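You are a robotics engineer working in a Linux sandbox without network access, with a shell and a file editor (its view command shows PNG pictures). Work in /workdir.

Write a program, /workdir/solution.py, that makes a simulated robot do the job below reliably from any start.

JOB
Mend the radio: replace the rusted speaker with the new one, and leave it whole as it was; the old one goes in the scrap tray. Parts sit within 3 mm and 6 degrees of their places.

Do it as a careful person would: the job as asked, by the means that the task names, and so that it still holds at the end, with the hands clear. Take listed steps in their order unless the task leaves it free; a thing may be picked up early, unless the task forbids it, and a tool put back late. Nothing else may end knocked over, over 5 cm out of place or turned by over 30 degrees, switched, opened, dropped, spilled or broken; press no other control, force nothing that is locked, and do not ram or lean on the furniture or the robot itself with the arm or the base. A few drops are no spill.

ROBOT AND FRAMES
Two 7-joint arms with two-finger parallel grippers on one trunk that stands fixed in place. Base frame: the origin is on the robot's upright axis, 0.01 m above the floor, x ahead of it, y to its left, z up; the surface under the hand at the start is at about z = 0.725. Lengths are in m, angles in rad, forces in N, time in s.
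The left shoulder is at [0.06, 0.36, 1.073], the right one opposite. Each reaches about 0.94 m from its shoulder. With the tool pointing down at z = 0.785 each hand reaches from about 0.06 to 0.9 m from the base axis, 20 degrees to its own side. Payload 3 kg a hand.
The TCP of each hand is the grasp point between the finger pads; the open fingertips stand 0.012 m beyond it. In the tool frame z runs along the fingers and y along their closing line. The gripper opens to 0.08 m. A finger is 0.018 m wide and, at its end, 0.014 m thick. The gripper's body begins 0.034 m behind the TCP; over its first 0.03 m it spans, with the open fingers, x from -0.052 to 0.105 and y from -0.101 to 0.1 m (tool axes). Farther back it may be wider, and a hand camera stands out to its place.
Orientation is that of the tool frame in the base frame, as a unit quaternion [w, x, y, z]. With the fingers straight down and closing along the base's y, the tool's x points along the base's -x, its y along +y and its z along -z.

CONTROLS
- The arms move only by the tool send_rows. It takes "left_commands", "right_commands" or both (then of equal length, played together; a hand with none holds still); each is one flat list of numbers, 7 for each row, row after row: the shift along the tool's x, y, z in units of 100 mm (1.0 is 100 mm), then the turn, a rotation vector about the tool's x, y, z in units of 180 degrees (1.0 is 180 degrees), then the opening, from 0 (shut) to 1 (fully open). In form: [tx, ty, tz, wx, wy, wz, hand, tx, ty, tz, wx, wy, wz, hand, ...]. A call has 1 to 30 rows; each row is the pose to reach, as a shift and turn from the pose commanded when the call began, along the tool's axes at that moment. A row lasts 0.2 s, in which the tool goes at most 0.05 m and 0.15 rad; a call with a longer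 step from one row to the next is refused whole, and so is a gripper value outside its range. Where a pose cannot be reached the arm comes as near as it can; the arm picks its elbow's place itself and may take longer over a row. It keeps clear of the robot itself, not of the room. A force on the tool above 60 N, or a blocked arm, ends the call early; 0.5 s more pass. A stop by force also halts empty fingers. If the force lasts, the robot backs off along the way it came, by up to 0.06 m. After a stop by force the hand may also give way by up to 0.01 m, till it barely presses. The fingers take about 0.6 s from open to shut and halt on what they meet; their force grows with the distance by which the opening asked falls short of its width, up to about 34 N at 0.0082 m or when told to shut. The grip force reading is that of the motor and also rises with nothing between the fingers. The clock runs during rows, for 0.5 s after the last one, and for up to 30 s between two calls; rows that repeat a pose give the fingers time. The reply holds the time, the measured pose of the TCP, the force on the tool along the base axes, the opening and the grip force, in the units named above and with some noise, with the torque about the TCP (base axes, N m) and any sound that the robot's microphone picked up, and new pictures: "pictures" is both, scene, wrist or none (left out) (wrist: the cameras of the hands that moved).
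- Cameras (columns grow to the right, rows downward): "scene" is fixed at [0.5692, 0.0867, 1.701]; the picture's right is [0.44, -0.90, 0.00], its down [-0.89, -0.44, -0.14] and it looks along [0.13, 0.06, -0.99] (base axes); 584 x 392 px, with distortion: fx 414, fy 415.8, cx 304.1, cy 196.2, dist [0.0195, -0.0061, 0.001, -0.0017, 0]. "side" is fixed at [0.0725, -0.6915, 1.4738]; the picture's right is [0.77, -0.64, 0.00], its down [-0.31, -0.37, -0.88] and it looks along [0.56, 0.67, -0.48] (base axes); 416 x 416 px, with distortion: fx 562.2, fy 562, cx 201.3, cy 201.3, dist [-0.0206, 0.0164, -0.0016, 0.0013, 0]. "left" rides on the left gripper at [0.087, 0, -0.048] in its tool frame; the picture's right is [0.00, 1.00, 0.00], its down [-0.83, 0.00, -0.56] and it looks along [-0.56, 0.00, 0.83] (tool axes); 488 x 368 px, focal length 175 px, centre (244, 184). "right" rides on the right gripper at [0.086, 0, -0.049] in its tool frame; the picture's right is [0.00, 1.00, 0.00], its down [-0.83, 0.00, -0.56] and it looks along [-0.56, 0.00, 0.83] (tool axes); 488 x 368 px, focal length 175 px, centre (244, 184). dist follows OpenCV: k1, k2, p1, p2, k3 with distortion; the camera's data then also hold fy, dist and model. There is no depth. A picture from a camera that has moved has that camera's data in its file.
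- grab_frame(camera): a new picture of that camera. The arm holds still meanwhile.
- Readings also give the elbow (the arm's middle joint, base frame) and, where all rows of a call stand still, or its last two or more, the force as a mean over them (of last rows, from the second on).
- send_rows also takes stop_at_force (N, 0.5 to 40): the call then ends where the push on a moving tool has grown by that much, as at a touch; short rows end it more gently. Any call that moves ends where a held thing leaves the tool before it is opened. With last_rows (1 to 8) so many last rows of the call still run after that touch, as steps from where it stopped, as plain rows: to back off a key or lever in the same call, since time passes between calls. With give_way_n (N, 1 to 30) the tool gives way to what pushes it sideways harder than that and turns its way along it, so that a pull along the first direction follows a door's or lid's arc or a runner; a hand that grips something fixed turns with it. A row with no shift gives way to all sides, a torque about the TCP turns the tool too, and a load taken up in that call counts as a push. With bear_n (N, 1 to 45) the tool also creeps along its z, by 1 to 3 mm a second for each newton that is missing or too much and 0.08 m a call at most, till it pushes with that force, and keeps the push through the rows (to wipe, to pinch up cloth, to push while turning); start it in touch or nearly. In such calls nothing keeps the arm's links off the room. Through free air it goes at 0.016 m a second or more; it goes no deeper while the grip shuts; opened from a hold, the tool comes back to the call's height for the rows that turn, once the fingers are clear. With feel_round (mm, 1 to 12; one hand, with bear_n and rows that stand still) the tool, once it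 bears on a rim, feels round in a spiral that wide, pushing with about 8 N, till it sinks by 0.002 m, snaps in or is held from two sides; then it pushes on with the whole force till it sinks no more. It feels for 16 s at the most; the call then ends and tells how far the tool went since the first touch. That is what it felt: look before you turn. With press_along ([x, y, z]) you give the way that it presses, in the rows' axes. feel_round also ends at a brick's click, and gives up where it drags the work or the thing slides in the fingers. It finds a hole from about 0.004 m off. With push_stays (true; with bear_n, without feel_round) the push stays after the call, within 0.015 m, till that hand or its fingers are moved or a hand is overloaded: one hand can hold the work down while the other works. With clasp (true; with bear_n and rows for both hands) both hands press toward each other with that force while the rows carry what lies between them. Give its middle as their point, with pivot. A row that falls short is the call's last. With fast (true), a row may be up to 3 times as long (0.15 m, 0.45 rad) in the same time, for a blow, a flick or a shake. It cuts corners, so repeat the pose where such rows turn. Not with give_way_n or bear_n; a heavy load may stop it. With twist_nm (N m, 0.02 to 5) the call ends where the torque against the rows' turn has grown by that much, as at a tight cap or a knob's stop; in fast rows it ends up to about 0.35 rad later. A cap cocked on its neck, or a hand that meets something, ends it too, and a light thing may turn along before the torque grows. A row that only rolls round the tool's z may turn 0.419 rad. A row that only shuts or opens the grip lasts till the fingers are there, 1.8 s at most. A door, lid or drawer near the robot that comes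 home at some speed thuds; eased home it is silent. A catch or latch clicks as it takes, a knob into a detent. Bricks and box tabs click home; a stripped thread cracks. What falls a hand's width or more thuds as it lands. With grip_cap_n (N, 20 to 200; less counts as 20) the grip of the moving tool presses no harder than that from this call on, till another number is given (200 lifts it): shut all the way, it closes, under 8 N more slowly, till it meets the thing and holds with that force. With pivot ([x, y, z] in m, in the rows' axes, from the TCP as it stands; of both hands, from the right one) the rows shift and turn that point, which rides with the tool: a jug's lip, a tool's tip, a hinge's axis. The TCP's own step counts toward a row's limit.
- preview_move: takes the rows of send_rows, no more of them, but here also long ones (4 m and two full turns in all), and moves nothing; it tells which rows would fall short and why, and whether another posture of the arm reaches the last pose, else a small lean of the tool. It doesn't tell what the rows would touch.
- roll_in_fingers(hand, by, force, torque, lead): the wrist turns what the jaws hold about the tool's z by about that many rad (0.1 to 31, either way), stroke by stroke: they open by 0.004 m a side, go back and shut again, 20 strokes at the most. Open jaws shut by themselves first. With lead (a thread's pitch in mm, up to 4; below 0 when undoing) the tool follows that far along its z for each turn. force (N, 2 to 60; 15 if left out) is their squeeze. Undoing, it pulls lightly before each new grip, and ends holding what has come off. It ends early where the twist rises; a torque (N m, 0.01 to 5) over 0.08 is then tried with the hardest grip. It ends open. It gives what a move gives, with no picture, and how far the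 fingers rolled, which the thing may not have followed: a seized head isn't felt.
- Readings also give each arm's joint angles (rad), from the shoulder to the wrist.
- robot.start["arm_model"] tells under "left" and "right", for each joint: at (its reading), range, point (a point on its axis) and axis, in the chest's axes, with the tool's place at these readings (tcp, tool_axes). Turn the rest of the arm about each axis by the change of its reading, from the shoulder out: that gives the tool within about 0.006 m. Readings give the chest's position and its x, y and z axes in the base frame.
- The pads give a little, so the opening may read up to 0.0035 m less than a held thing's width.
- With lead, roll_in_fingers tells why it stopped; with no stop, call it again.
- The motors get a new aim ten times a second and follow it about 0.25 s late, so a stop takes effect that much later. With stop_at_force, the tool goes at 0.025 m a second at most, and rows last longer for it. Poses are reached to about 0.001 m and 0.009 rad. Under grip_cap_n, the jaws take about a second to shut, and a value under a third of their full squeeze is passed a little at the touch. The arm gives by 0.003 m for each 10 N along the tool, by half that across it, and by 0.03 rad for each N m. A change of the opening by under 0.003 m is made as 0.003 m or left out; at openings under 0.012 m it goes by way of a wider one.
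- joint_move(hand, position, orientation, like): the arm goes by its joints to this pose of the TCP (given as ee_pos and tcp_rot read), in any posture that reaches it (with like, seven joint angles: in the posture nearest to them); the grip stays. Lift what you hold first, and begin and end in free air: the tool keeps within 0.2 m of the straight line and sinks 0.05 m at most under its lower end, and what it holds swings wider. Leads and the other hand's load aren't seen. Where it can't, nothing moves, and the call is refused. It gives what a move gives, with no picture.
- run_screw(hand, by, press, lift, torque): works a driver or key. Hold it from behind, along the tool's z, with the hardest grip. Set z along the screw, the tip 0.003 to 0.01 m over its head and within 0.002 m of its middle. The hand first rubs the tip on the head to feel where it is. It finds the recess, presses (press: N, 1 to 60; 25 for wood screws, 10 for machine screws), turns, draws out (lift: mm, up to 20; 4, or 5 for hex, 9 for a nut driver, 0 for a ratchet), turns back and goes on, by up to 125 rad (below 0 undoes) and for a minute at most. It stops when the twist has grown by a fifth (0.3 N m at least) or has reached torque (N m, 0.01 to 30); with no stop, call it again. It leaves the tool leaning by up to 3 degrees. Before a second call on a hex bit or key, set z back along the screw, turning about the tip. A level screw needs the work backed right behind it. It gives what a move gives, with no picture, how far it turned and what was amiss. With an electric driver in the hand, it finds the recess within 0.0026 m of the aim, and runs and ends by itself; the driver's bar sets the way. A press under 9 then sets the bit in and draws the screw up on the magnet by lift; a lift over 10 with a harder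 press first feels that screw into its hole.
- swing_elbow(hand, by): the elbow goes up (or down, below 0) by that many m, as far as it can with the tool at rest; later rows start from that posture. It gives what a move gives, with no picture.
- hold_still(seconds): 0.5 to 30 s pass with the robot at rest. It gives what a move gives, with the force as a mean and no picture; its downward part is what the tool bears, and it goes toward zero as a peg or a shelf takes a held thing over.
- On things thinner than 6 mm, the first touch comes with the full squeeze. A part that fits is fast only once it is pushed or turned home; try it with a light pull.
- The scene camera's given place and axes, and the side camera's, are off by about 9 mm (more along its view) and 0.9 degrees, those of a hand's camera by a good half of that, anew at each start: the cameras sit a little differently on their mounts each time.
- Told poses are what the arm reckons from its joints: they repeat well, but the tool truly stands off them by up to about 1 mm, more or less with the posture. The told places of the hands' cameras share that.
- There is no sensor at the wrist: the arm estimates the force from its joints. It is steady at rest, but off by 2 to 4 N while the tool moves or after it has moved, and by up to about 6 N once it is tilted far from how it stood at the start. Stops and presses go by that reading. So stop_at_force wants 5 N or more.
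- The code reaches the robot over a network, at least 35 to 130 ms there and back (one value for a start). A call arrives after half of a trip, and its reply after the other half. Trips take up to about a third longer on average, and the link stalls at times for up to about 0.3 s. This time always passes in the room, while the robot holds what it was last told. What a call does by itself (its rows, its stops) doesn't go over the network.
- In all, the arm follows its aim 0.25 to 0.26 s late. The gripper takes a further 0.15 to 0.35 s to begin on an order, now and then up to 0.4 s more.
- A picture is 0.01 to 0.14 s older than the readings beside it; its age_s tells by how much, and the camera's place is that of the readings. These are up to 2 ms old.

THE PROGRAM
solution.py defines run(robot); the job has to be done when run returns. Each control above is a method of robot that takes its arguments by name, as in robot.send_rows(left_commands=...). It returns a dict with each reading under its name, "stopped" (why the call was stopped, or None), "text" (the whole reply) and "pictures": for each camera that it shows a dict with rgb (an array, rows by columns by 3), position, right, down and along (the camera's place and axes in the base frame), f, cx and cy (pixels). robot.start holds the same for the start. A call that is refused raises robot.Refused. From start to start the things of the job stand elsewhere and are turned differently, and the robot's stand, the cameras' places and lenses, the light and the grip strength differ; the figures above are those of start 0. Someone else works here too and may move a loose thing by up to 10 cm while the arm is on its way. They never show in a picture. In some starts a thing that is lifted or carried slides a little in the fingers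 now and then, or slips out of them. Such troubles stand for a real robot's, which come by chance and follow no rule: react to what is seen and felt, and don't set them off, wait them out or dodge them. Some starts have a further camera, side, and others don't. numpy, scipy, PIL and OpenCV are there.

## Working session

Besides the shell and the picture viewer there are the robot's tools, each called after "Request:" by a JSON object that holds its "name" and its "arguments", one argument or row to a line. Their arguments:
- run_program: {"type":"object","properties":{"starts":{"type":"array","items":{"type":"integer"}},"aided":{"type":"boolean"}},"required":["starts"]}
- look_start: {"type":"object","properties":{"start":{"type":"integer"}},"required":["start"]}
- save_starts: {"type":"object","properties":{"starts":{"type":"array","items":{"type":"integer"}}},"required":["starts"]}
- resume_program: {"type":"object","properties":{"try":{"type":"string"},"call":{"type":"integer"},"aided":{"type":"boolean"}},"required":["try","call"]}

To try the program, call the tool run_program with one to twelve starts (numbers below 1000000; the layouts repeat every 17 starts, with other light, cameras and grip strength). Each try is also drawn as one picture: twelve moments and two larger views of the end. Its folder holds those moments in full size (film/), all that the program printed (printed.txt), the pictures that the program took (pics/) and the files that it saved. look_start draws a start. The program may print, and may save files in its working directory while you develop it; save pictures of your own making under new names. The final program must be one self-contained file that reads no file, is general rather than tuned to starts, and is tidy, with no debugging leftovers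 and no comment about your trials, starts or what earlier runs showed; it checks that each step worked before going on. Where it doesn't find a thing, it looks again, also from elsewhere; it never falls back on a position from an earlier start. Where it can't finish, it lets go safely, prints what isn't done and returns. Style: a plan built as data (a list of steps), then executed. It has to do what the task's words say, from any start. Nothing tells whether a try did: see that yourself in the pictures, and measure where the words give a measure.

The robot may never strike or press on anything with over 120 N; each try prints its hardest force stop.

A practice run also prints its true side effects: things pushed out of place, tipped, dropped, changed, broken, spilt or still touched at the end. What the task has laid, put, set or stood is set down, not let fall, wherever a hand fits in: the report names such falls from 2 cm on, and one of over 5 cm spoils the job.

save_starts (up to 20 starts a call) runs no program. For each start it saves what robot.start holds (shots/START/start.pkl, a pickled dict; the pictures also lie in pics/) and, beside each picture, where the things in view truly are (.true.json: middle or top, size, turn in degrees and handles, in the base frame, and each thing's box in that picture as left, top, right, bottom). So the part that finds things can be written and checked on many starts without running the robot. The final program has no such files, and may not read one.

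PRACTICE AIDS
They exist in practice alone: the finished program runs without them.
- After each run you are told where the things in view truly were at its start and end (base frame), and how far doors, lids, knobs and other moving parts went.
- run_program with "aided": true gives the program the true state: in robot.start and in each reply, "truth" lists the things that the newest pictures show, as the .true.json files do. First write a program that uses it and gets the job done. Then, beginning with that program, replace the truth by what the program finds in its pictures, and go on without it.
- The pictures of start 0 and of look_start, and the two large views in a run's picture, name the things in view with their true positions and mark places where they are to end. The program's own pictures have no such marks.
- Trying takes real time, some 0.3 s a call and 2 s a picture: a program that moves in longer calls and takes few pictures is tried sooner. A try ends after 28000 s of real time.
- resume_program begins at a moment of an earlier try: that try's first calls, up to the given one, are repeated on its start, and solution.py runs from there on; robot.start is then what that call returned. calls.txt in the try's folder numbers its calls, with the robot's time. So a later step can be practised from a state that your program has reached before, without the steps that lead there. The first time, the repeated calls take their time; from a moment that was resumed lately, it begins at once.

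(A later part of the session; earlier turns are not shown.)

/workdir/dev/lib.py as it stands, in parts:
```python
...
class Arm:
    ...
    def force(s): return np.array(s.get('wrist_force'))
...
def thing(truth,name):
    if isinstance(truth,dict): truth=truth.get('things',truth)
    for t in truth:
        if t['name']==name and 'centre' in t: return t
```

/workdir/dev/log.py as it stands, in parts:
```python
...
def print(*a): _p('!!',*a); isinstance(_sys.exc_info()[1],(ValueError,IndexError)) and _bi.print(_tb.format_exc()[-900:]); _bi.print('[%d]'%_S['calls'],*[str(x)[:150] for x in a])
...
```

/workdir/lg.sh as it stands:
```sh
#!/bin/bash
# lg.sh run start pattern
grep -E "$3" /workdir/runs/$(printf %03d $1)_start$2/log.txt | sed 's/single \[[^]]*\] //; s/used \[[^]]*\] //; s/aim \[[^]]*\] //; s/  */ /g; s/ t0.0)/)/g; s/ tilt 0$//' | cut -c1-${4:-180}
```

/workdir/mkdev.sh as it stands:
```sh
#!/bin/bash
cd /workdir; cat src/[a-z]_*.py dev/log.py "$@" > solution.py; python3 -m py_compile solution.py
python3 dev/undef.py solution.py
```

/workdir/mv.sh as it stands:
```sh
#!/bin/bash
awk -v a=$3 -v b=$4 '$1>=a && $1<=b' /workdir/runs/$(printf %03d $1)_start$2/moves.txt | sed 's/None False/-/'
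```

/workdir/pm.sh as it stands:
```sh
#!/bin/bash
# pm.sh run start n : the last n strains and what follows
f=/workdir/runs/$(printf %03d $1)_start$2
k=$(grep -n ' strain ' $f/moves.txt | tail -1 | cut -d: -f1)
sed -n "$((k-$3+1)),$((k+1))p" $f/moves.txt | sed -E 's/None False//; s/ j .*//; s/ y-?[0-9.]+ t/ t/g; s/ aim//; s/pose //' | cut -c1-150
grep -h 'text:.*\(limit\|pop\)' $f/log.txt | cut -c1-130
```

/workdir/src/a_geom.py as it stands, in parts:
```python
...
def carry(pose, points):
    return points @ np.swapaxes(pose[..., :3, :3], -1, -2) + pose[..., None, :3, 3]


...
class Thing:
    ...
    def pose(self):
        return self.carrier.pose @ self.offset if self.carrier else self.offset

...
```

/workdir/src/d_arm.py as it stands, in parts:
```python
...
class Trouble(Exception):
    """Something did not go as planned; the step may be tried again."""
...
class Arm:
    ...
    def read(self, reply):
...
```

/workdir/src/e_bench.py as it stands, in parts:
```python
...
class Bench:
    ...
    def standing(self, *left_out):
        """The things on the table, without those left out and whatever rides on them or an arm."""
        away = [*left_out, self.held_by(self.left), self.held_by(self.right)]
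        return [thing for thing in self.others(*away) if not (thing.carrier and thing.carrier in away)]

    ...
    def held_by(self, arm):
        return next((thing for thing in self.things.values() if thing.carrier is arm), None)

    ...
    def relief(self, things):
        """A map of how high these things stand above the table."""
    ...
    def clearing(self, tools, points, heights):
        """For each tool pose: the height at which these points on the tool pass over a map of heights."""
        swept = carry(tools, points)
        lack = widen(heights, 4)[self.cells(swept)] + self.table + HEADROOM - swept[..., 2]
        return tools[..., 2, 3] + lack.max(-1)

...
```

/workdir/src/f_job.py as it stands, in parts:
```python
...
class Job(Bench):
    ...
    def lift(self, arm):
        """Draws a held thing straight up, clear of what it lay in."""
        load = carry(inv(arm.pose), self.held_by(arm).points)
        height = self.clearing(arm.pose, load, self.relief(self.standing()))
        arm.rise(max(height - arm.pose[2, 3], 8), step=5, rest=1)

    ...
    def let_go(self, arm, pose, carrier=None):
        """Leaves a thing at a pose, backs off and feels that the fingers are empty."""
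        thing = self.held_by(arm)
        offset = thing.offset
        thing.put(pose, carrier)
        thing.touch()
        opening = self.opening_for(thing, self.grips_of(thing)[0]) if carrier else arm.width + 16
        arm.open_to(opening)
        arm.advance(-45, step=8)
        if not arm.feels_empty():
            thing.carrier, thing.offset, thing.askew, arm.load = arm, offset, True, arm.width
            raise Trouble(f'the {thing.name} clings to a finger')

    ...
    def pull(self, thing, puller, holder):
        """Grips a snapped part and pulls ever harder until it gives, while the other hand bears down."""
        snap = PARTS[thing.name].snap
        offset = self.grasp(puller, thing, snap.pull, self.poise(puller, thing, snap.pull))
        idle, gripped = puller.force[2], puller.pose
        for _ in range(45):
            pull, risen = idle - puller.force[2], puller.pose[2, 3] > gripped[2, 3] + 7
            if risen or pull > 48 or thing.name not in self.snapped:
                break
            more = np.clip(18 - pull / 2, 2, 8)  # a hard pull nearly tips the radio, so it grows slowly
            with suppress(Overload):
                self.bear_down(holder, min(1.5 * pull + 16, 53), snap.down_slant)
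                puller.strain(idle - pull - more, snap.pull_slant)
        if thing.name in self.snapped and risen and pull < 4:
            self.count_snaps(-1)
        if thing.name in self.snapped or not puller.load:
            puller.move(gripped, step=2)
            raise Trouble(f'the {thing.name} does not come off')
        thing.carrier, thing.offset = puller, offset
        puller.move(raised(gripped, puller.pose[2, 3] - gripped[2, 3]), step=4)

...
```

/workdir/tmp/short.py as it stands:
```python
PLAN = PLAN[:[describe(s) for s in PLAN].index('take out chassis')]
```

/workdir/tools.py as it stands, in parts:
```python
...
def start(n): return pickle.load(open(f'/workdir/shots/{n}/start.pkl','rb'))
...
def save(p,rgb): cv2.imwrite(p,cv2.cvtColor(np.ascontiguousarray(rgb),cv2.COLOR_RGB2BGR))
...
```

Request:
{"name": "run_program", "arguments": {
  "starts": [2003,3003]
}}

```text
start 2003: the program ran to its end; ended at 221 s after 126 calls; force stops 0; side effects: mend case was pushed out of place; picture: runs/090_start2003/film.png
truly, at the start (base frame, m): new speaker middle [0.641, 0.07, 0.75], turned -82.0 degrees; radio chassis middle [0.786, 0.219, 0.795], turned -92.0 degrees; flat battery pack middle [0.785, 0.193, 0.797], turned -92.0 degrees; belt clip middle [0.788, 0.256, 0.813], turned -92.0 degrees; scrap tray top [0.695, 0.443, 0.747], turned -92.0 degrees; scrap tray middle [0.695, 0.443, 0.755], turned -92.0 degrees
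truly, at the end (base frame, m): new speaker middle [0.596, -0.103, 0.75], turned -81.0 degrees; radio chassis middle [0.661, 0.129, 0.787], turned -92.0 degrees; flat battery pack middle [0.677, -0.024, 0.752], turned -92.0 degrees; belt clip middle [0.603, 0.441, 0.75], turned -92.0 degrees; scrap tray top [0.695, 0.443, 0.747], turned -92.0 degrees; radio housing middle [0.661, 0.185, 0.774], turned -92.0 degrees; scrap tray middle [0.695, 0.443, 0.755], turned -92.0 degrees; yellow t-shirt middle [0.777, -0.4, 0.748], its own corners (two of the hem, then the upper outer ends) [[0.999, -0.13, 0.745], [0.979, -0.627, 0.745], [0.639, -0.762, 0.747], [0.936, -0.109, 0.746]], the middle of its top edge [0.907, -0.493, 0.749], 61% lying open; radio service leaflet middle [1.057, 0.159, 0.866], turned -101.0 degrees
[126] The radio is mended.
calls 126 pics 28 sim 221 real 248

start 3003: the program ran to its end; ended at 282 s after 161 calls; force stops 0; side effects: mend case was pushed out of place; picture: runs/090_start3003/film.png
truly, at the start (base frame, m): new speaker middle [0.766, 0.021, 0.747], turned -94.0 degrees; radio chassis middle [0.788, 0.271, 0.789], turned -88.0 degrees; flat battery pack middle [0.789, 0.247, 0.791], turned -88.0 degrees; belt clip middle [0.787, 0.306, 0.806], turned -88.0 degrees; scrap tray top [0.681, 0.488, 0.744], turned -88.0 degrees; log book middle [0.629, -0.224, 0.75], turned -84.0 degrees; scrap tray middle [0.681, 0.488, 0.751], turned -88.0 degrees
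truly, at the end (base frame, m): new speaker middle [0.62, -0.105, 0.747], turned -94.0 degrees; radio chassis middle [0.65, 0.137, 0.781], turned -88.0 degrees; flat battery pack middle [0.652, -0.009, 0.749], turned -88.0 degrees; belt clip middle [0.589, 0.336, 0.746], turned -88.0 degrees; scrap tray top [0.681, 0.488, 0.744], turned -88.0 degrees; radio housing middle [0.647, 0.19, 0.769], turned -88.0 degrees; log book middle [0.629, -0.224, 0.75], turned -84.0 degrees; yellow t-shirt middle [0.823, -0.347, 0.745], its own corners (two of the hem, then the upper outer ends) [[1.025, -0.061, 0.742], [1.041, -0.559, 0.742], [0.711, -0.718, 0.743], [0.961, -0.045, 0.743]], the middle of its top edge [0.96, -0.43, 0.746], 61% lying open; torch middle [0.85, -0.697, 0.79], turned -88.0 degrees; earpiece case middle [0.93, -0.685, 0.751], turned -88.0 degrees
[133] take out battery: the load slipped in the right hand
[161] The radio is mended.
calls 161 pics 33 sim 282 real 258
```

```bash
cd /workdir; ./pm.sh 90 3003 4; ./lg.sh 90 3003 'text|lie|found|!!' 170 | tail -8; cat > solution.py <<'EOF'
def run(robot):
    print(robot.start['text'][:1500])
    for c in ('left', 'scene', 'side', 'right'):
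        try: robot.grab_frame(camera=c)
        except Exception as e: print(e)
EOF
```

```text
123 left strain 3  (648.0 173.1 794.7 t40.0) (648.9 172.7 805.7 t40.2) F -4 -2 29.7 w 0.0 | (649.8 145.7 794.3 t41.0) F 4 4 -7
124 right strain 1  (651.1 145.3 801.6 t41.0) (649.9 145.7 794.3 t41.0) F 4 4 -11.5 w 56.4 | (648.9 172.7 805.7 t40.2) F -4 -2 30
125 left strain 2  (647.3 173.4 792.0 t40.0) (648.9 172.7 805.7 t40.2) F -4 -2 36.8 w 0.0 | (649.8 145.7 794.3 t41.0) F 4 4 -12
126 right strain 1  (651.7 144.8 804.2 t41.0) (651.5 145.2 804.4 t41.2) F -2 2 1.2 w 56.4 | (648.9 172.7 805.7 t40.2) F -2 -2 36
127 right pull 1  (650.2 145.8 804.6 t41.0) (650.4 146.0 805.0 t41.2) F -2 2 1.9 w 56.4 | (649.0 172.8 805.7 t40.2) F -2 -2 36
  93       text: ['heard: pop']
 126       text: ['heard: pop']
 31 found new speaker (765.9 22.0 740.5 y-52.3) 
 93 text: ['heard: pop']
 126 text: ['heard: pop']
 133 text: ['stopped in row 11 (right hand): the held thing left the tool; the commanded pose is now the measured one']
 133 !! take out battery: the load slipped in the right hand
 146 lie v30 battery True c0.76 e0.75 g0.54 tilt 0 at [ 66. -98. 8.] alt c0.67 t180 
 146 found battery (720.0 42.9 739.2 y5.7) 
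 161 !! The radio is mended.
```

Request:
{"name": "resume_program", "arguments": {
  "try": "089_start2003",
  "call": 129
}}

```text
start 2003: the program ran to its end; ended at 229 s after 4 calls; force stops 1, the hardest at 79 N; side effects: mend case was pushed out of place; mend case is still touched; mend clip is still touched; picture: runs/091_start2003/film.png
truly, at the start (base frame, m): new speaker middle [0.641, 0.07, 0.75], turned -82.0 degrees; radio chassis middle [0.786, 0.219, 0.795], turned -92.0 degrees; flat battery pack middle [0.785, 0.193, 0.797], turned -92.0 degrees; belt clip middle [0.788, 0.256, 0.813], turned -92.0 degrees; scrap tray top [0.695, 0.443, 0.747], turned -92.0 degrees; scrap tray middle [0.695, 0.443, 0.755], turned -92.0 degrees
truly, at the end (base frame, m): new speaker middle [0.589, -0.119, 0.75], turned -77.0 degrees; radio chassis middle [0.598, 0.25, 0.787], turned -93.0 degrees; flat battery pack middle [0.596, 0.224, 0.789], turned -93.0 degrees; belt clip middle [0.599, 0.287, 0.804], turned -93.0 degrees; scrap tray top [0.695, 0.443, 0.747], turned -92.0 degrees; radio housing middle [0.599, 0.305, 0.774], turned -93.0 degrees; scrap tray middle [0.695, 0.443, 0.755], turned -92.0 degrees; yellow t-shirt middle [0.777, -0.4, 0.748], its own corners (two of the hem, then the upper outer ends) [[0.999, -0.13, 0.745], [0.979, -0.627, 0.745], [0.639, -0.762, 0.746], [0.936, -0.109, 0.746]], the middle of its top edge [0.907, -0.493, 0.749], 61% lying open; log book middle [0.593, -0.264, 0.752], turned -88.0 degrees; torch middle [0.779, -0.752, 0.786], turned -92.0 degrees; earpiece case middle [0.859, -0.745, 0.755], turned -92.0 degrees
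time: 228.2
left_ee_pos: [0.6022, 0.3344, 0.8131]
left_tcp_rot: [0.221, 0.687, 0.654, -0.229]
left_wrist_force: [0.5, 0.2, 2.2]
left_ft_torque: [-0.18, 0.11, 0.13]
left_grip_width: 0.0273
left_gripper_force: 43.8
left_joint angles: [-0.887, 0.693, 0.789, 2.164, 0.271, 0.628, -2.042]
left_elbow: [0.261, 0.5139, 1.2789]
right_ee_pos: [0.6217, -0.4798, 0.9623]
right_tcp_rot: [-0.001, -0.385, 0.923, 0.002]
right_wrist_force: [0.4, -1.1, -0.9]
right_ft_torque: [0.13, -0.16, 0.15]
right_grip_width: 0.0686
right_gripper_force: 0.0
right_joint angles: [0.056, 0.216, -0.274, 2.094, 0.08, 0.843, -1.056]
right_elbow: [0.2059, -0.3738, 1.365]
left joints allow a turn about the tool's z of: [2.443, -4.538]
chest position: [-0.0, -0.0002, 1.073]
chest axes: [[1.0, 0.0001, -0.0001], [-0.0001, 1.0, 0.0001], [0.0001, -0.0001, 1.0]]
heard: pop
stops so far: 1, the hardest at 79 N
stopped in row 12 (left hand): the force on the tool passed its limit at 79 N (the readings are from after the stop); the commanded pose is now the measured one
```

```bash
cd /workdir; sed -n 17,70p src/e_bench.py; cat > solution.py <<'EOF'
def run(robot):
    print('\n'.join(l for l in robot.start['text'].split('\n') if not any(k in l for k in ('joint','elbow','chest','torque','rot'))))
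EOF
./mv.sh 90 2003 76 92 | sed -E 's/ j .*//' | cut -c1-170; grep "heard" runs/090_start2003/log.txt
```

```text
    def __init__(self, robot):
        self.robot = robot
        self.left, self.right = Arm(robot, 'left', self.note), Arm(robot, 'right', self.note)
        self.table = TABLE_HEIGHT
        self.bare = np.zeros(self.AREA.shape[:2], bool)
        self.things = {}
        self.places = {}  # kept free for these things
        self.misses = Counter()  # by what was tried and with which thing
        self.random = np.random.default_rng(0)
        self.snapped = SNAP_FITS
        self.radio = self.tray = None

    # -- the model

    def home(self, name):
        """The pose of a part in the radio's frame."""
        return at(0, *np.multiply(PARTS[name].home, self.radio.scale))

    def seat(self, name):
        """Where a thing belongs; a part that fits over another is shifted with that."""
        if name == 'radio':
            return self.things['holder'].pose
        part, shift = PARTS[name], (0, 0)
        if part.hugs and self.things[part.base].carrier is self.radio:
            shift = np.clip((self.things[part.base].offset - self.home(part.base))[:2, 3], -1.3, 1.3)
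        return self.radio.pose @ at(*shift) @ self.home(name)

    def assembly(self, names):
        """The shape of the housing with these parts in it."""
        solids = list(HOUSING.solids)
        for name in names:
            shift = [0, *PARTS[name].home]
            solids += [solid._replace(low=solid.low + shift, high=solid.high + shift)
                       for solid in PARTS[name].shape.solids]
        return Shape(*solids)

    def count_snaps(self, change):
        self.snapped = SNAP_FITS[:max(len(self.snapped) + change, 0)]
        self.radio.shape = self.assembly(self.snapped)

    def note(self, reply):
        """Takes in the readings and the sounds: a snap fit snaps as it shuts and pops as it opens."""
        self.left.read(reply)
        self.right.read(reply)
        for sound in re.findall('snap|pop', ''.join(re.findall('heard.*', reply['text']))):
            self.count_snaps(1 if sound == 'snap' else -1)

    def whole(self, thing):
        """A thing as it looks with the loose parts that lie in it."""
        if thing is not self.radio or 'chassis' in self.snapped:
            return thing
        names = [name for name in PARTS if self.things[name].carrier is thing]
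        return Thing(self.assembly(names), thing.pose, thing.scale, thing.name)

76 right settle 1 - aim (661.9 182.2 807.4 y88.1 t26.0) pose (661.5 181.8 806.5 y88.2 t25.9) F 3 0 -0.7 w 60.1
77 right settle 1 - aim (661.8 182.3 807.7 y88.1 t26.0) pose (661.3 182.1 807.5 y88.2 t25.9) F 2 -1 -1.8 w 60.1
78 right rise 7 7 True aim (661.8 182.3 798.9 y88.1 t26.0) pose (662.3 182.1 798.9 y88.3 t25.8) F -1 -2 0.7 w 60.1
79 left poise 1 - aim (663.0 213.5 855.2 y-91.9 t40.0) pose (662.9 213.3 855.0 y-91.9 t39.8) F 2 2 -0.1 w 42.9
80 left poise 6 9 False aim (663.0 213.7 829.8 y-91.9 t40.0) pose (662.9 213.7 829.7 y-91.9 t39.8) F 0 1 0.6 w 42.9
81 left rise 5 7 False aim (663.0 213.6 815.4 y-91.9 t39.9) pose (662.9 213.3 815.3 y-91.9 t39.8) F 1 1 1.4 w 42.9
82 left open_to 2 - aim (662.9 213.5 815.4 y-91.9 t39.9) pose (662.8 213.5 815.4 y-91.9 t39.8) F 0 1 1.8 w 26.9
83 right strain 4 - aim (661.9 182.3 795.4 y88.1 t26.0) pose (662.5 182.4 798.8 y88.2 t26.0) F -1 -2 7.5 w 60.1
84 right strain 2 - aim (661.8 182.2 792.4 y88.1 t26.0) pose (662.5 182.4 798.7 y88.1 t26.1) F -3 -4 12.7 w 60.1
85 left strain 1 - aim (663.2 213.9 818.1 y-91.9 t39.9) pose (663.3 214.1 818.1 y-91.9 t39.8) F -1 1 0.2 w 26.9 | (662.6 182.5 798.7 y88.1 t26.1) F -2 -3 12
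86 left pull 1 - aim (662.9 213.7 818.2 y-91.9 t39.8) pose (663.1 214.0 818.4 y-91.9 t39.8) F -0 1 0.2 w 26.9 | (662.6 182.5 798.7 y88.1 t26.1) F -2 -3 12
87 right pull_off 2 - aim (662.0 182.4 799.5 y88.1 t26.0) pose (662.1 182.4 798.8 y88.1 t25.9) F 2 -1 1.8 w 59.7
88 right open_to 2 - aim (662.1 182.4 799.0 y88.1 t26.0) pose (662.1 182.6 797.8 y88.1 t25.9) F 0 1 -1.6 w 68.6
89 right advance 6 - aim (661.5 167.1 830.0 y88.1 t25.9) pose (661.5 167.1 829.1 y88.1 t25.9) F 0 1 -2.1 w 68.6
90 right stand_by 17 - aim (619.6 -480.1 963.3 y44.9 t0.1) pose (618.6 -480.4 962.7 y44.8 t0.2) F 1 0 -1.2 w 68.6
91 left rise 5 - aim (663.0 213.6 834.9 y-91.9 t39.8) pose (663.1 213.4 834.7 y-91.9 t39.8) F 2 0 -0.6 w 26.9
92 left travel 20 - aim (605.7 488.0 782.8 y-92.0 t37.2) pose (605.6 488.6 782.8 y-91.9 t37.1) F 1 0 0.5 w 26.9
  85       text: ['heard: pop']
 113       text: ['heard: pop']
```

Request:
{"name": "resume_program", "arguments": {
  "try": "089_start2003",
  "call": 123
}}

```text
start 2003: the program ran to its end; ended at 215 s after 0 calls; force stops 0; side effects: mend case was pushed out of place; mend case is still touched; mend clip is still touched; picture: runs/092_start2003/film.png
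truly, at the start (base frame, m): new speaker middle [0.641, 0.07, 0.75], turned -82.0 degrees; radio chassis middle [0.786, 0.219, 0.795], turned -92.0 degrees; flat battery pack middle [0.785, 0.193, 0.797], turned -92.0 degrees; belt clip middle [0.788, 0.256, 0.813], turned -92.0 degrees; scrap tray top [0.695, 0.443, 0.747], turned -92.0 degrees; scrap tray middle [0.695, 0.443, 0.755], turned -92.0 degrees
truly, at the end (base frame, m): new speaker middle [0.589, -0.119, 0.75], turned -77.0 degrees; radio chassis middle [0.66, 0.129, 0.787], turned -92.0 degrees; flat battery pack middle [0.659, 0.103, 0.789], turned -92.0 degrees; belt clip middle [0.662, 0.166, 0.804], turned -92.0 degrees; scrap tray top [0.695, 0.443, 0.747], turned -92.0 degrees; radio housing middle [0.661, 0.185, 0.774], turned -92.0 degrees; scrap tray middle [0.695, 0.443, 0.755], turned -92.0 degrees; radio service leaflet middle [1.057, 0.159, 0.866], turned -101.0 degrees
time: 214.5
left_ee_pos: [0.6643, 0.2142, 0.815]
left_wrist_force: [-0.5, 1.6, -0.2]
left_grip_width: 0.0273
left_gripper_force: 43.8
right_ee_pos: [0.6622, 0.1827, 0.799]
right_wrist_force: [0.0, -0.4, -1.4]
right_grip_width: 0.0597
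right_gripper_force: 0.0
```

```bash
cd /workdir; python3 - <<'EOF'
p='src/f_job.py'; s=open(p).read()
def sub(a,b):
    global s
    assert s.count(a)==1,a
    s=s.replace(a,b)
sub("""            pull, risen = idle - puller.force[2], puller.pose[2, 3] > gripped[2, 3] + 7
            if risen or pull > 48 or thing.name not in self.snapped:
                break
""","""            pull, risen = idle - puller.force[2], puller.pose[2, 3] - gripped[2, 3]
            if pull > 48 or risen > (7 if thing.name in self.snapped else 4):  # any lower, it may catch again
                break
""")
sub("if thing.name in self.snapped and risen and pull < 4:","if thing.name in self.snapped and risen > 7 and pull < 4:")
sub("""        load = carry(inv(arm.pose), self.held_by(arm).points)
        height = self.clearing(arm.pose, load, self.relief(self.standing()))
""","""        thing = self.held_by(arm)
        if thing.name in self.snapped:
            raise Trouble(f'the {thing.name} has snapped in')
        height = self.clearing(arm.pose, carry(inv(arm.pose), thing.points), self.relief(self.standing()))
""")
open(p,'w').write(s)
EOF
grep -n -A24 "def pull(" src/f_job.py; grep -v "send_rows$" runs/089_start3001/calls.txt | sed -n 34,62p | awk '{printf "%s:%s ", $1,$2}'; echo; ls runs/089_start3001/pics | grep png | sed -n 38,66p | xargs; grep -h "heard" runs/0[6-9]*/log.txt | sed -E "s/.*heard: ([^']*)'.*/\1/" | sort | uniq -c
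```

```text
273:    def pull(self, thing, puller, holder):
274-        """Grips a snapped part and pulls ever harder until it gives, while the other hand bears down."""
275-        snap = PARTS[thing.name].snap
276-        offset = self.grasp(puller, thing, snap.pull, self.poise(puller, thing, snap.pull))
277-        idle, gripped = puller.force[2], puller.pose
278-        for _ in range(45):
279-            pull, risen = idle - puller.force[2], puller.pose[2, 3] - gripped[2, 3]
280-            if pull > 48 or risen > (7 if thing.name in self.snapped else 4):  # any lower, it may catch again
281-                break
282-            more = np.clip(18 - pull / 2, 2, 8)  # a hard pull nearly tips the radio, so it grows slowly
283-            with suppress(Overload):
284-                self.bear_down(holder, min(1.5 * pull + 16, 53), snap.down_slant)
285-                puller.strain(idle - pull - more, snap.pull_slant)
286-        if thing.name in self.snapped and risen > 7 and pull < 4:
287-            self.count_snaps(-1)
288-        if thing.name in self.snapped or not puller.load:
289-            puller.move(gripped, step=2)
290-            raise Trouble(f'the {thing.name} does not come off')
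291-        thing.carrier, thing.offset = puller, offset
292-        puller.move(raised(gripped, puller.pose[2, 3] - gripped[2, 3]), step=4)
293-
294-    def pull_off(self, thing):
295-        """Undoes a snap fit: one hand holds the radio down, the other pulls the part."""
296-        radio, snap = self.radio, PARTS[thing.name].snap
297-        puller, holder = (self.left, self.right)[::1 if snap.puller == 'left' else -1]
217:341.0 220:345.3 231:367.1 233:370.9 241:378.8 251:394.6 253:396.5 260:408.2 262:411.0 264:413.9 266:428.1 270:433.1 275:443.4 282:452.5 284:455.3 286:458.9 289:462.9 294:471.8 301:483.9 303:485.7 306:489.6 311:497.3 320:509.6 322:512.6 325:516.5 330:523.4 339:535.5 341:539.7 344:543.8 
252_left.png 255_left.png 267_left.png 270_left.png 278_left.png 289_left.png 291_left.png 298_left.png 300_left.png 303_left.png 305_left.png 309_left.png 315_left.png 322_left.png 324_left.png 327_left.png 330_left.png 335_left.png 343_left.png 345_left.png 348_left.png 353_left.png 363_left.png 365_left.png 368_left.png 373_left.png 382_left.png 385_left.png 388_left.png
    216 pop
    124 snap
      1 thud, thud
```

```bash
cd /workdir; python3 - <<'EOF'
from PIL import Image, ImageDraw
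d='runs/089_start3001/pics/'
ns=('270','289','291','298','300','303','305','309','315')
W=Image.new('RGB',(1098,828))
for i,n in enumerate(ns):
    im=Image.open(d+n+'_left.png').convert('RGB').crop((102,77,386,291)).resize((366,276),Image.LANCZOS)
    ImageDraw.Draw(im).text((4,4),n,fill=(255,255,0))
    W.paste(im,((i%3)*366,(i//3)*276))
W.save('tmp/a.png')
EOF
```

```text
(no output)
```

View /workdir/tmp/a.png

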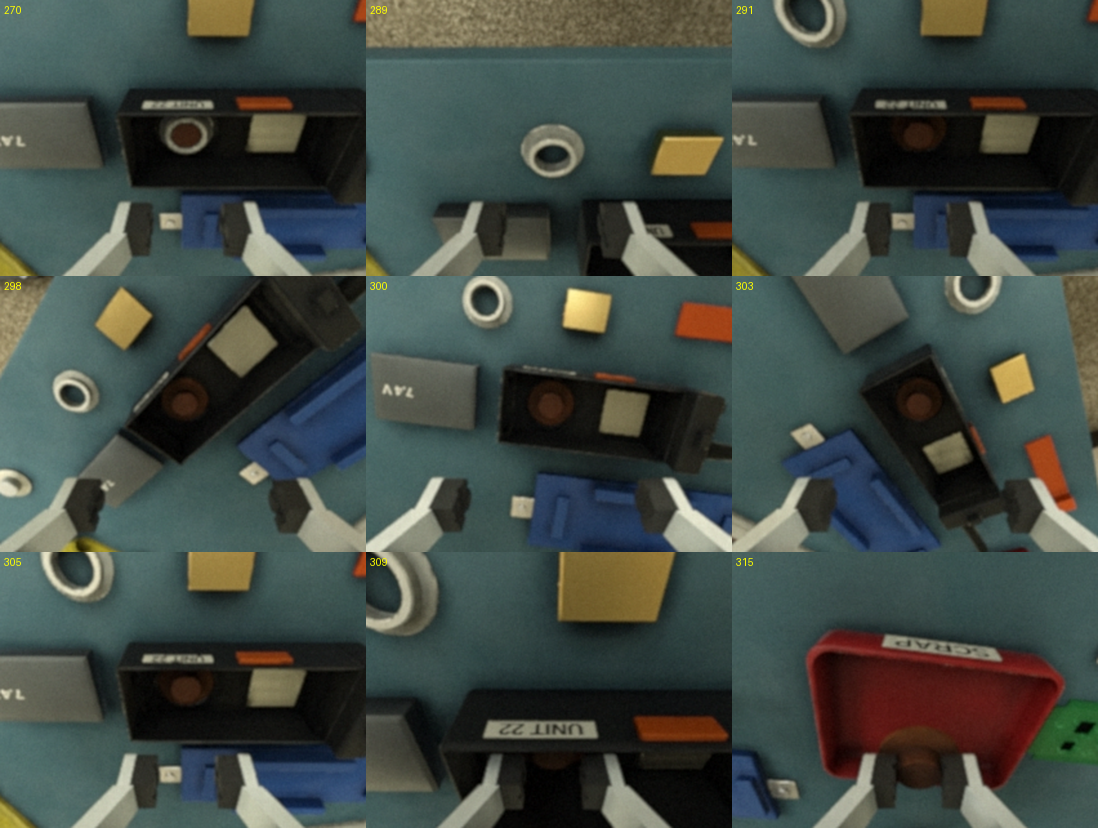

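```bash
cd /workdir; sed -n 343,420p src/e_bench.py; grep -h "track v[0-9]* old speaker" runs/0[5-7]*/log.txt | sed -E 's/.*old speaker (True|False).*joint \[[^]]*\] (e[0-9.]+ c[0-9.]+( e[0-9.]+ c[0-9.]+)?).*/\1 \2/' | awk '{print $1,$(NF-1),$NF}' | sort -k3 | head -12 | xargs; grep -H "POP" runs/0[6-8]*/log.txt | awk '$NF>-2.5' | sed -E 's/runs.[0-9]+_start([0-9]+).log.txt: *[0-9]+ +POP/\1/' | sort | uniq | awk '{a[$1]=a[$1]" "$2} END {for(k in a) print k":"a[k]}' | xargs; echo "PLAN = PLAN[:[describe(s) for s in PLAN].index('put in new speaker')]" > tmp/short.py; ./mkdev.sh tmp/short.py
```

```text
    def search_places(self, thing, overviews):
        """Where to look for a thing: where it was last, then what stands out in views from above."""
        if not overviews:
            yield (thing.pose @ thing.middle)[:3, 3]
        yield from Search(self, thing, overviews or list(self.lookouts())).places(LOOKOUTS.mean(0), 600)

    def find(self, thing, overviews=()):
        """Finds how a thing lies, wherever and whichever way up, from three sides."""
        for place in self.search_places(thing, overviews):
            for _ in range(2):
                place = np.array([*place[:2], self.table + 20])
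                views = [self.look_at(self.left, place, 180, yaw, elevation)
                         for yaw, elevation in ((-55, 62), (0, 86), (55, 62))]
                if not (self.radio.lost or self.radio.carrier) and norm(self.radio.pose[:3, 3] - place) < 160:
                    self.track(self.radio, views[1])
                pose = Search(self, thing, views).best_lie(place)
                if pose is None or all(mistaken(view, thing.moved_to(pose), self.others(thing) + view.hands)
                                       for view in views):
                    break
                before, place = place, (pose @ thing.middle)[:3, 3]
                if norm((place - before)[:2]) < 60:
                    turned = thing.shape.symmetric and pose[:3, 1] @ thing.pose[:3, 1] < 0
                    thing.put(pose @ at(yaw=180 * turned))
                    return thing.touch()
        raise Trouble(f'the {thing.name} is not to be seen')

    def track(self, thing, view, leeway=12):
        """Updates the pose of a resting thing from a picture; tells whether it was there."""
        others = self.others(thing) + view.hands
        turn = None if thing.shape.round else (leeway / 2, 1.5)
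        spread = (3, 3, 0.15, 0, 0, 0 if thing.shape.round else 3)
        found = match(view, thing, others, thing.pose,
                      lattice((leeway, 1.5), (leeway, 1.5), None, None, None, turn), spread, 3)
        if quality(found) < 1.6 and not thing.carrier:
            poses = thing.pose @ lattice((112, 8), (112, 8), None, None, None, turn and (30, 10))
            free = self.relief(self.standing(thing))[self.cells(poses[:, :3, 3])] == 0
            moved = self.spot(thing, view, poses[free])
            if moved and quality(moved) > quality(found) + 0.1:
                found, thing.sightings = moved, []
        if thing.sightings:
            unmoved = refine(view, thing, others, thing.pose, spread, thing.sightings)
            if believable(unmoved) and unmoved.edges > found.edges - 0.2:
                found = unmoved
            else:
                thing.sightings = []
        if not believable(found) or mistaken(view, thing.moved_to(found.pose), others):
            return False
        found = refine(view, thing.moved_to(found.pose), others, found.pose, spread, thing.sightings)
        thing.sightings = [found.sighting, *thing.sightings[:2]]
        thing.put(raised(found.pose, thing.pose[2, 3] - found.pose[2, 3]), thing.carrier)
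        return True

    def track_held(self, arm, view):
        """Updates how a thing lies in the fingers from a picture, and notes whether it slid askew.

        The more often it has been gripped anew for that, the clearer the sign has to be.
        """
        thing = self.held_by(arm)
        seen, others = thing.moved_to(view.tool @ thing.offset), self.standing() + view.hands
        found = refine(view, seen, others, view.tool, (0.4, 0.4, 0.2, 0.1, 0.15, 0))
        slid = match(view, seen, others, view.tool,
                     lattice((12, 1.2), None, (12, 1.2), None, (20, 2), None), (1, 0.3, 1, 0.2, 2, 0))
        doubt = 0.15 + 0.07 * self.misses['hold', thing.name]
        if slid.edges > found.edges + doubt and max(apart(slid.pose, seen.pose)) > 1.5:
            along, _, deeper, _, pitch, _ = steps_of(inv(view.tool) @ slid.pose @ inv(thing.offset))
            found, thing.askew = slid, np.any(np.abs([along, deeper, pitch]) > (7, 1.5, 1.5))
        elif found.edges < 0.45 - doubt:  # nothing fits; what slides, slides down
            found, thing.askew = found._replace(pose=raised(found.pose, -8)), True
        self.misses['hold', thing.name] += thing.askew
        thing.offset = inv(view.tool) @ found.pose


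True e0.85 c0.08 True e0.78 c0.25 True e0.78 c0.26 True e0.58 c0.36 True e0.55 c0.43 True e0.66 c0.44 True e0.72 c0.45 True e0.75 c0.51 True e0.84 c0.51 True e0.58 c0.55 True e0.69 c0.57 True e0.50 c0.58
117: clip 208: clip clip 230: clip clip clip clip 241: clip clip 258: clip 272: clip 273: chassis chassis chassis clip clip clip clip 278: clip 279: clip 281: clip 283: chassis 286: clip 287: clip clip clip clip 290: clip 292: clip 293: clip 294: chassis clip 296: clip clip 298: chassis 299: clip 300: chassis 303: clip 304: clip clip 2001: clip clip clip 2003: clip clip 908431: clip
```

```bash
cd /workdir; cat src/c_vision.py
```

```text
# ---------------------------------------------------------------- vision

Outline = namedtuple('Outline', 'points tangents weights')
Patches = namedtuple('Patches', 'points colours weights')

# Hue and its tolerance, range of saturation, range of brightness; the fingers count as white.
COLOURS = {
    'table': (206, 26, (0.19, 0.52), (0.25, 0.9)),
    'blue': (222, 25, (0.5, 1), (0.15, 1)),
    'orange': (17, 15, (0.45, 1), (0.55, 2)),
    'red': (3, 21, (0.54, 1), (0.15, 0.75)),
    'rust': (17, 17.5, (0.3, 0.9), (0.08, 0.75)),
    'brass': (44, 16, (0.22, 0.8), (0.2, 2)),
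    'shaded brass': (95, 70, (0.16, 1), (0.1, 2)),
    'green': (130, 38, (0.3, 1), (0.07, 1)),
    'silver': (0, 180, (0, 0.2), (0.48, 2)),
    'shaded silver': (0, 180, (0, 0.27), (0.33, 2)),
    'grey': (0, 180, (0, 0.17), (0.12, 0.75)),
    'black': (0, 180, (0, 0.35), (0, 0.45)),
    'any': (0, 180, (0, 1), (0, 2)),
}
LAYER = {colour: layer for layer, colour in enumerate(COLOURS)}


def outline(thing, eye, others=()):
    """The edges of a thing that show from the eye, in the thing's own frame."""
    shape, frame = thing.shape, thing.frame
    sight = unit(carry(inv(frame), eye[None]) - shape.corner)
    shows_a, shows_b = ((face * sight).sum(1) > 0 for face in (shape.face_a, shape.face_b))
    outward = shape.face_a + shape.face_b
    across = unit(np.cross(shape.tangent, sight))
    across *= np.sign((across * outward).sum(1, keepdims=True) + 1e-9)
    bulge = np.where((shows_a & shows_b)[:, None], unit(outward), across)
    points = shape.corner + shape.bevel * (bulge - outward)

    distance = norm(carry(frame, shape.corner) - eye, axis=1)
    (reach_a, colour_a, axis_a), (reach_b, colour_b, axis_b) = (
        cast(eye, unit(carry(frame, shape.corner + side * across) - eye), [thing, *others])
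        for side in (-0.04, 0.04))
    crease = (axis_a != axis_b) | (np.abs(reach_a - reach_b) > 1.5)
    weights = np.where(colour_a != colour_b, 1.0, 0.4 * crease)
    keep = (shows_a | shows_b) & (np.minimum(reach_a, reach_b) > distance - 0.8) & (weights > 0)
    keep &= ~shape.sheet | (outward[:, 2] * frame[2, 2] > 0)
    return Outline(points[keep], shape.tangent[keep], weights[keep])


def patches(thing, eye, others=()):
    """Spots on a thing, which should have its colours, and spots round it, which should not."""
    shape = thing.shape
    spots = np.random.default_rng(0).uniform(shape.low - [7, 7, 0], shape.high + [7, 7, 0], (200, 3))
    sight = carry(thing.frame, spots) - eye
    reach, colours, _ = cast(eye, unit(sight), [thing])
    on = colours != 'table'
    reach, colours = np.where(on, reach, norm(sight, axis=1)), np.where(on, colours, shape.colour)
    shown = reach < cast(eye, unit(sight), others)[0] + 1
    weights = np.where(on, 1 / max((on & shown).sum(), 1), -0.5 / max((~on & shown).sum(), 1))
    points = carry(inv(thing.frame), eye + reach[:, None] * unit(sight))
    return Patches(points[shown], [LAYER[colour] for colour in colours[shown]], weights[shown])


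def balanced(weights, normals):
    """Weights under which a long thing's ends count nearly as much as its sides."""
    alike = ((normals @ (normals.T * weights @ normals)) * normals).sum(1)
    return weights / np.sqrt(alike + 4)


def told_pose(picture):
    pose = np.eye(4)
    pose[:3] = np.transpose([picture[key] for key in ('right', 'down', 'along', 'position')])
    return motion(steps_of(pose) * [1000, 1000, 1000, 1, 1, 1])


class Lens:
    """A hand camera: its told place on the tool, how far it is off that, and its white."""

    def __init__(self, mount):
        self.mount, self.error, self.white = mount, np.eye(4), np.full(3, 200.0)


class View:
    """One picture of a hand camera."""

    def __init__(self, picture, lens, hands=()):
        self.lens, self.hands, self.told = lens, list(hands), told_pose(picture)
        self.focal, self.centre = picture['f'], np.array([picture['cx'], picture['cy']]) - 0.5
        self.rgb = cv2.GaussianBlur(np.float32(picture['rgb'] * (200 / lens.white)), (0, 0), 0.6)

    @property
    def camera(self):
        return self.told @ self.lens.error

    @property
    def tool(self):
        return self.told @ inv(self.lens.mount)

    @property
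    def eye(self):
        return self.camera[:3, 3]

    def pixels(self, points):
        """Where points of the camera's frame lie in the picture."""
        return self.centre + self.focal * points[..., :2] / np.maximum(points[..., 2:], 1)

    def project(self, points):
        return self.pixels(carry(inv(self.camera), points))

    def inside(self, pixels, margin=3):
        size = np.array(self.rgb.shape[1::-1])
        return ((pixels > margin) & (pixels < size - 1 - margin)).all(-1)

    def trace(self, to_camera, edges):
        """The pixels of an outline and its normals there."""
        pixels = self.pixels(carry(to_camera, edges.points))
        along = unit(self.pixels(carry(to_camera, edges.points + 0.1 * edges.tangents)) - pixels)
        return pixels, along[..., ::-1] * [1, -1]

    def read(self, maps, layers, pixels):
        """Values of a stack of maps at pixels; outside the picture, those of its border."""
        column, row = np.moveaxis(np.clip(pixels + 0.5, 0, np.array(maps.shape[:0:-1]) - 1), -1, 0)
        return maps[layers, row.astype(int), column.astype(int)]

    @property
    @lru_cache(maxsize=4)
    def edge_maps(self):
        """For eight directions: how much each pixel looks like an edge with that normal."""
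        soft = cv2.GaussianBlur(self.rgb, (0, 0), 0.68)
        down, right = np.gradient(soft, axis=(0, 1))
        slopes = np.array([norm(np.cos(a) * right + np.sin(a) * down, axis=2)
                           for a in np.arange(8) * np.pi / 8])
        clear = np.maximum(slopes - 1.5 * np.roll(slopes, 4, 0), 0)
        return np.array([cv2.GaussianBlur(layer / (layer + 5), (0, 0), 0.8) for layer in clear])

    def edges_at(self, pixels, normals):
        layers = np.round(np.arctan2(normals[..., 1], normals[..., 0]) * 8 / np.pi).astype(int) % 8
        return self.read(self.edge_maps, layers, pixels)

    def edge_score(self, to_cameras, edges):
        """How well an outline lies on edges, for each of many similar frames."""
        normals = self.trace(to_cameras[len(to_cameras) // 2], edges)[1]
        pixels = self.pixels(carry(to_cameras, edges.points))
        weights = balanced(edges.weights, normals)
        return self.edges_at(pixels, normals) @ weights / max(weights.sum(), 2)

    @property
    @lru_cache(maxsize=5)
    def colour_maps(self):
        """For each colour: 1 where it shows, 0 where another does, a little where nothing does."""
        hue, saturation, value = cv2.split(cv2.cvtColor(self.rgb / 200, cv2.COLOR_RGB2HSV))
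        maps = np.float32([(np.abs(wrap(hue - middle)) <= tolerance) & (pale <= saturation)
                           & (saturation <= rich) & (dark <= value) & (value <= bright)
                           for middle, tolerance, (pale, rich), (dark, bright) in COLOURS.values()])
        maps[[LAYER['black'], LAYER['shaded silver']]] *= 1 - maps[LAYER['table']]
        maps[LAYER['red']] *= self.rgb[..., 1] < 0.46 * self.rgb[..., 0]
        maps[LAYER['rust']] *= 1 - maps[LAYER['red']]
        hidden = np.ones(hue.shape, np.uint8)
        hidden[1:-1, 1:-1] = 0
        for piece in self.hands[:3]:
            for solid in piece.shape.solids:
                corners = self.project(carry(piece.frame, corners_of(solid)))
                cv2.fillConvexPoly(hidden, cv2.convexHull(corners.astype(np.int32)), 1)
        maps[:, hidden > 0] = 0.3
        return maps

    def colour_at(self, colour, points):
        return self.read(self.colour_maps, LAYER[colour], self.project(points))

    def colour_score(self, to_cameras, spots):
        pixels = self.pixels(carry(to_cameras, spots.points))
        return self.read(self.colour_maps, spots.colours, pixels) @ spots.weights

    def nearest_edges(self, pixels, normals, reach):
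        """How far along each normal the picture has an edge, and how clear that edge is."""
        if not len(pixels):
            return np.zeros((2, 0))
        offsets = np.arange(-reach - 1.25, reach + 1.3, 0.5)
        profile = 0
        for aside in (-1, 0, 1):
            start = pixels + aside * normals[:, ::-1] * [1, -1]
            spots = (start[:, None] + offsets[:, None] * normals[:, None]).astype(np.float32)
            profile += cv2.remap(self.rgb, spots, None, cv2.INTER_CUBIC) / 3
        slope = norm(profile[:, 2:] - profile[:, :-2], axis=2)
        before, here, after = slope[:, :-2], slope[:, 1:-1], slope[:, 2:]
        places = offsets[2:-2] + 0.25 * (after - before) / np.maximum(2 * here - before - after, 1e-6)
        peak = (here >= before) & (here > after)
        merit = peak * np.sqrt(here) * np.exp(-0.5 * (offsets[2:-2] / (0.6 * reach)) ** 2)
        best = np.arange(len(pixels)), merit.argmax(1)
        clarity = peak[best] * np.clip((here[best] - 4) / 12, 0, 1) * self.inside(pixels)
        return np.where(peak[best], places[best], 0), clarity


def fit(sightings, to_cameras, spread, reaches=(3, 2.5, 2, 2, 1.5, 1.5)):
    """Parameters that lay outlines on the pictures' edges, and each outline's share that fits.

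    sightings are (view, outline) pairs; to_cameras(parameters) gives the frame of each outline
    in its camera; spread tells how far from zero each parameter is likely to be.
    """
    spread = np.asarray(spread, float)
    free = np.flatnonzero(spread)
    values = np.zeros(len(spread))
    nudges = 1e-3 * np.diag(spread)[free]
    for reach in reaches:
        frames = zip(to_cameras(values), *(to_cameras(values + nudge) for nudge in nudges))
        slopes, gaps, weights, shares = [], [], [], []
        for (view, edges), (frame, *nudged) in zip(sightings, frames):
            pixels, normals = view.trace(frame, edges)
            gap, clarity = view.nearest_edges(pixels, normals, reach)
            shifted = view.pixels(carry(np.array(nudged), edges.points))
            slopes.append(1e3 * ((shifted - pixels) * normals).sum(2).T)
            gaps.append(gap)
            weights.append(clarity * edges.weights)
            shown = balanced(edges.weights * view.inside(pixels), normals)
            shares.append(shown * clarity @ (np.abs(gap) < 1.2) / max(shown.sum(), 2.5))
        slope, gap, weight = map(np.concatenate, (slopes, gaps, weights))
        step = np.zeros(len(free))
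        for _ in range(4):
            trust = weight / (1 + ((gap - slope @ step) / (0.5 * reach)) ** 2) ** 2
            step = np.linalg.solve(slope.T * trust @ slope + np.eye(len(free)),
                                   slope.T @ (trust * gap) - values[free] / spread[free])
        values[free] += step * spread[free]
    return values, shares


def lattice(*spans):
    """All motions with shifts and turns within these (range, step) pairs; None holds one still."""
    axes = [np.arange(-(span[0] // span[1]), span[0] // span[1] + 1) * span[1] if span else [0]
            for span in spans]
    return motion(list(itertools.product(*axes)))


def in_batches(function, items):
    return np.concatenate([function(some) for some in np.array_split(items, len(items) // 2000 + 1)])


def finger_outline(width):
    points = np.concatenate([np.linspace(a, b, 12) for a, b in FINGER_EDGES]) + [0, width / 2, 0]
    tangents = np.repeat([unit(np.subtract(b, a)) for a, b in FINGER_EDGES], 12, 0)
    both = [np.concatenate([values, values * [1, -1, 1]]) for values in (points, tangents)]
    return Outline(*both, np.ones(2 * len(points)))


def scores(view, thing, others, poses):
    """How well a thing would match the picture at each of many poses near its own."""
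    frames = inv(view.camera) @ poses @ inv(thing.pose) @ thing.frame
    edges, spots = outline(thing, view.eye, others), patches(thing, view.eye, others)
    edges = Outline(*(values[::len(values) // 150 + 1] for values in edges))
    return view.edge_score(frames, edges) + 0.6 * view.colour_score(frames, spots)


Match = namedtuple('Match', 'pose edges colours sighting')


def refine(view, thing, others, pivot, spread, earlier=()):
    """Fits a thing's pose, turning it about the pivot, and tells how well it then matches."""
    sighting = view, outline(thing, view.eye, others)
    sightings = [sighting, *earlier]

    def to_cameras(steps):
        frame = pivot @ motion(steps) @ inv(pivot) @ thing.frame
        return [inv(seen.camera) @ frame for seen, _ in sightings]

    steps, shares = fit(sightings, to_cameras, spread)
    colours = view.colour_score(to_cameras(steps)[0], patches(thing, view.eye, others))
    return Match(pivot @ motion(steps) @ inv(pivot) @ thing.pose, shares[0], colours, sighting)


def match(view, thing, others, pivot, motions, spread, tries=1):
    """The best match of a thing among these motions about the pivot, refined."""
    poses = pivot @ motions @ inv(pivot) @ thing.pose
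    merit, found = scores(view, thing, others, poses), []
    for _ in range(tries):
        best = merit.argmax()
        found.append(refine(view, thing.moved_to(poses[best]), others, pivot @ motions[best], spread))
        merit[norm(poses[:, :3, 3] - poses[best, :3, 3], axis=1) < 3.1] = -1
    return max(found, key=quality)


def quality(found):
    return found.edges + found.colours


def believable(found):
    return found.edges > 0.33 and quality(found) > 0.9


def mistaken(view, thing, others):
    """Tells whether what was taken for the upright ring lacks its collar, as a speaker does."""
    if thing.shape is not RING or tilt_of(thing.pose) > 20:
        return False
    collar = Thing(COLLAR, thing.pose, thing.scale)
    return refine(view, collar, others, thing.pose, (0.5, 0.5, 0, 0, 0, 0)).edges < 0.7
```

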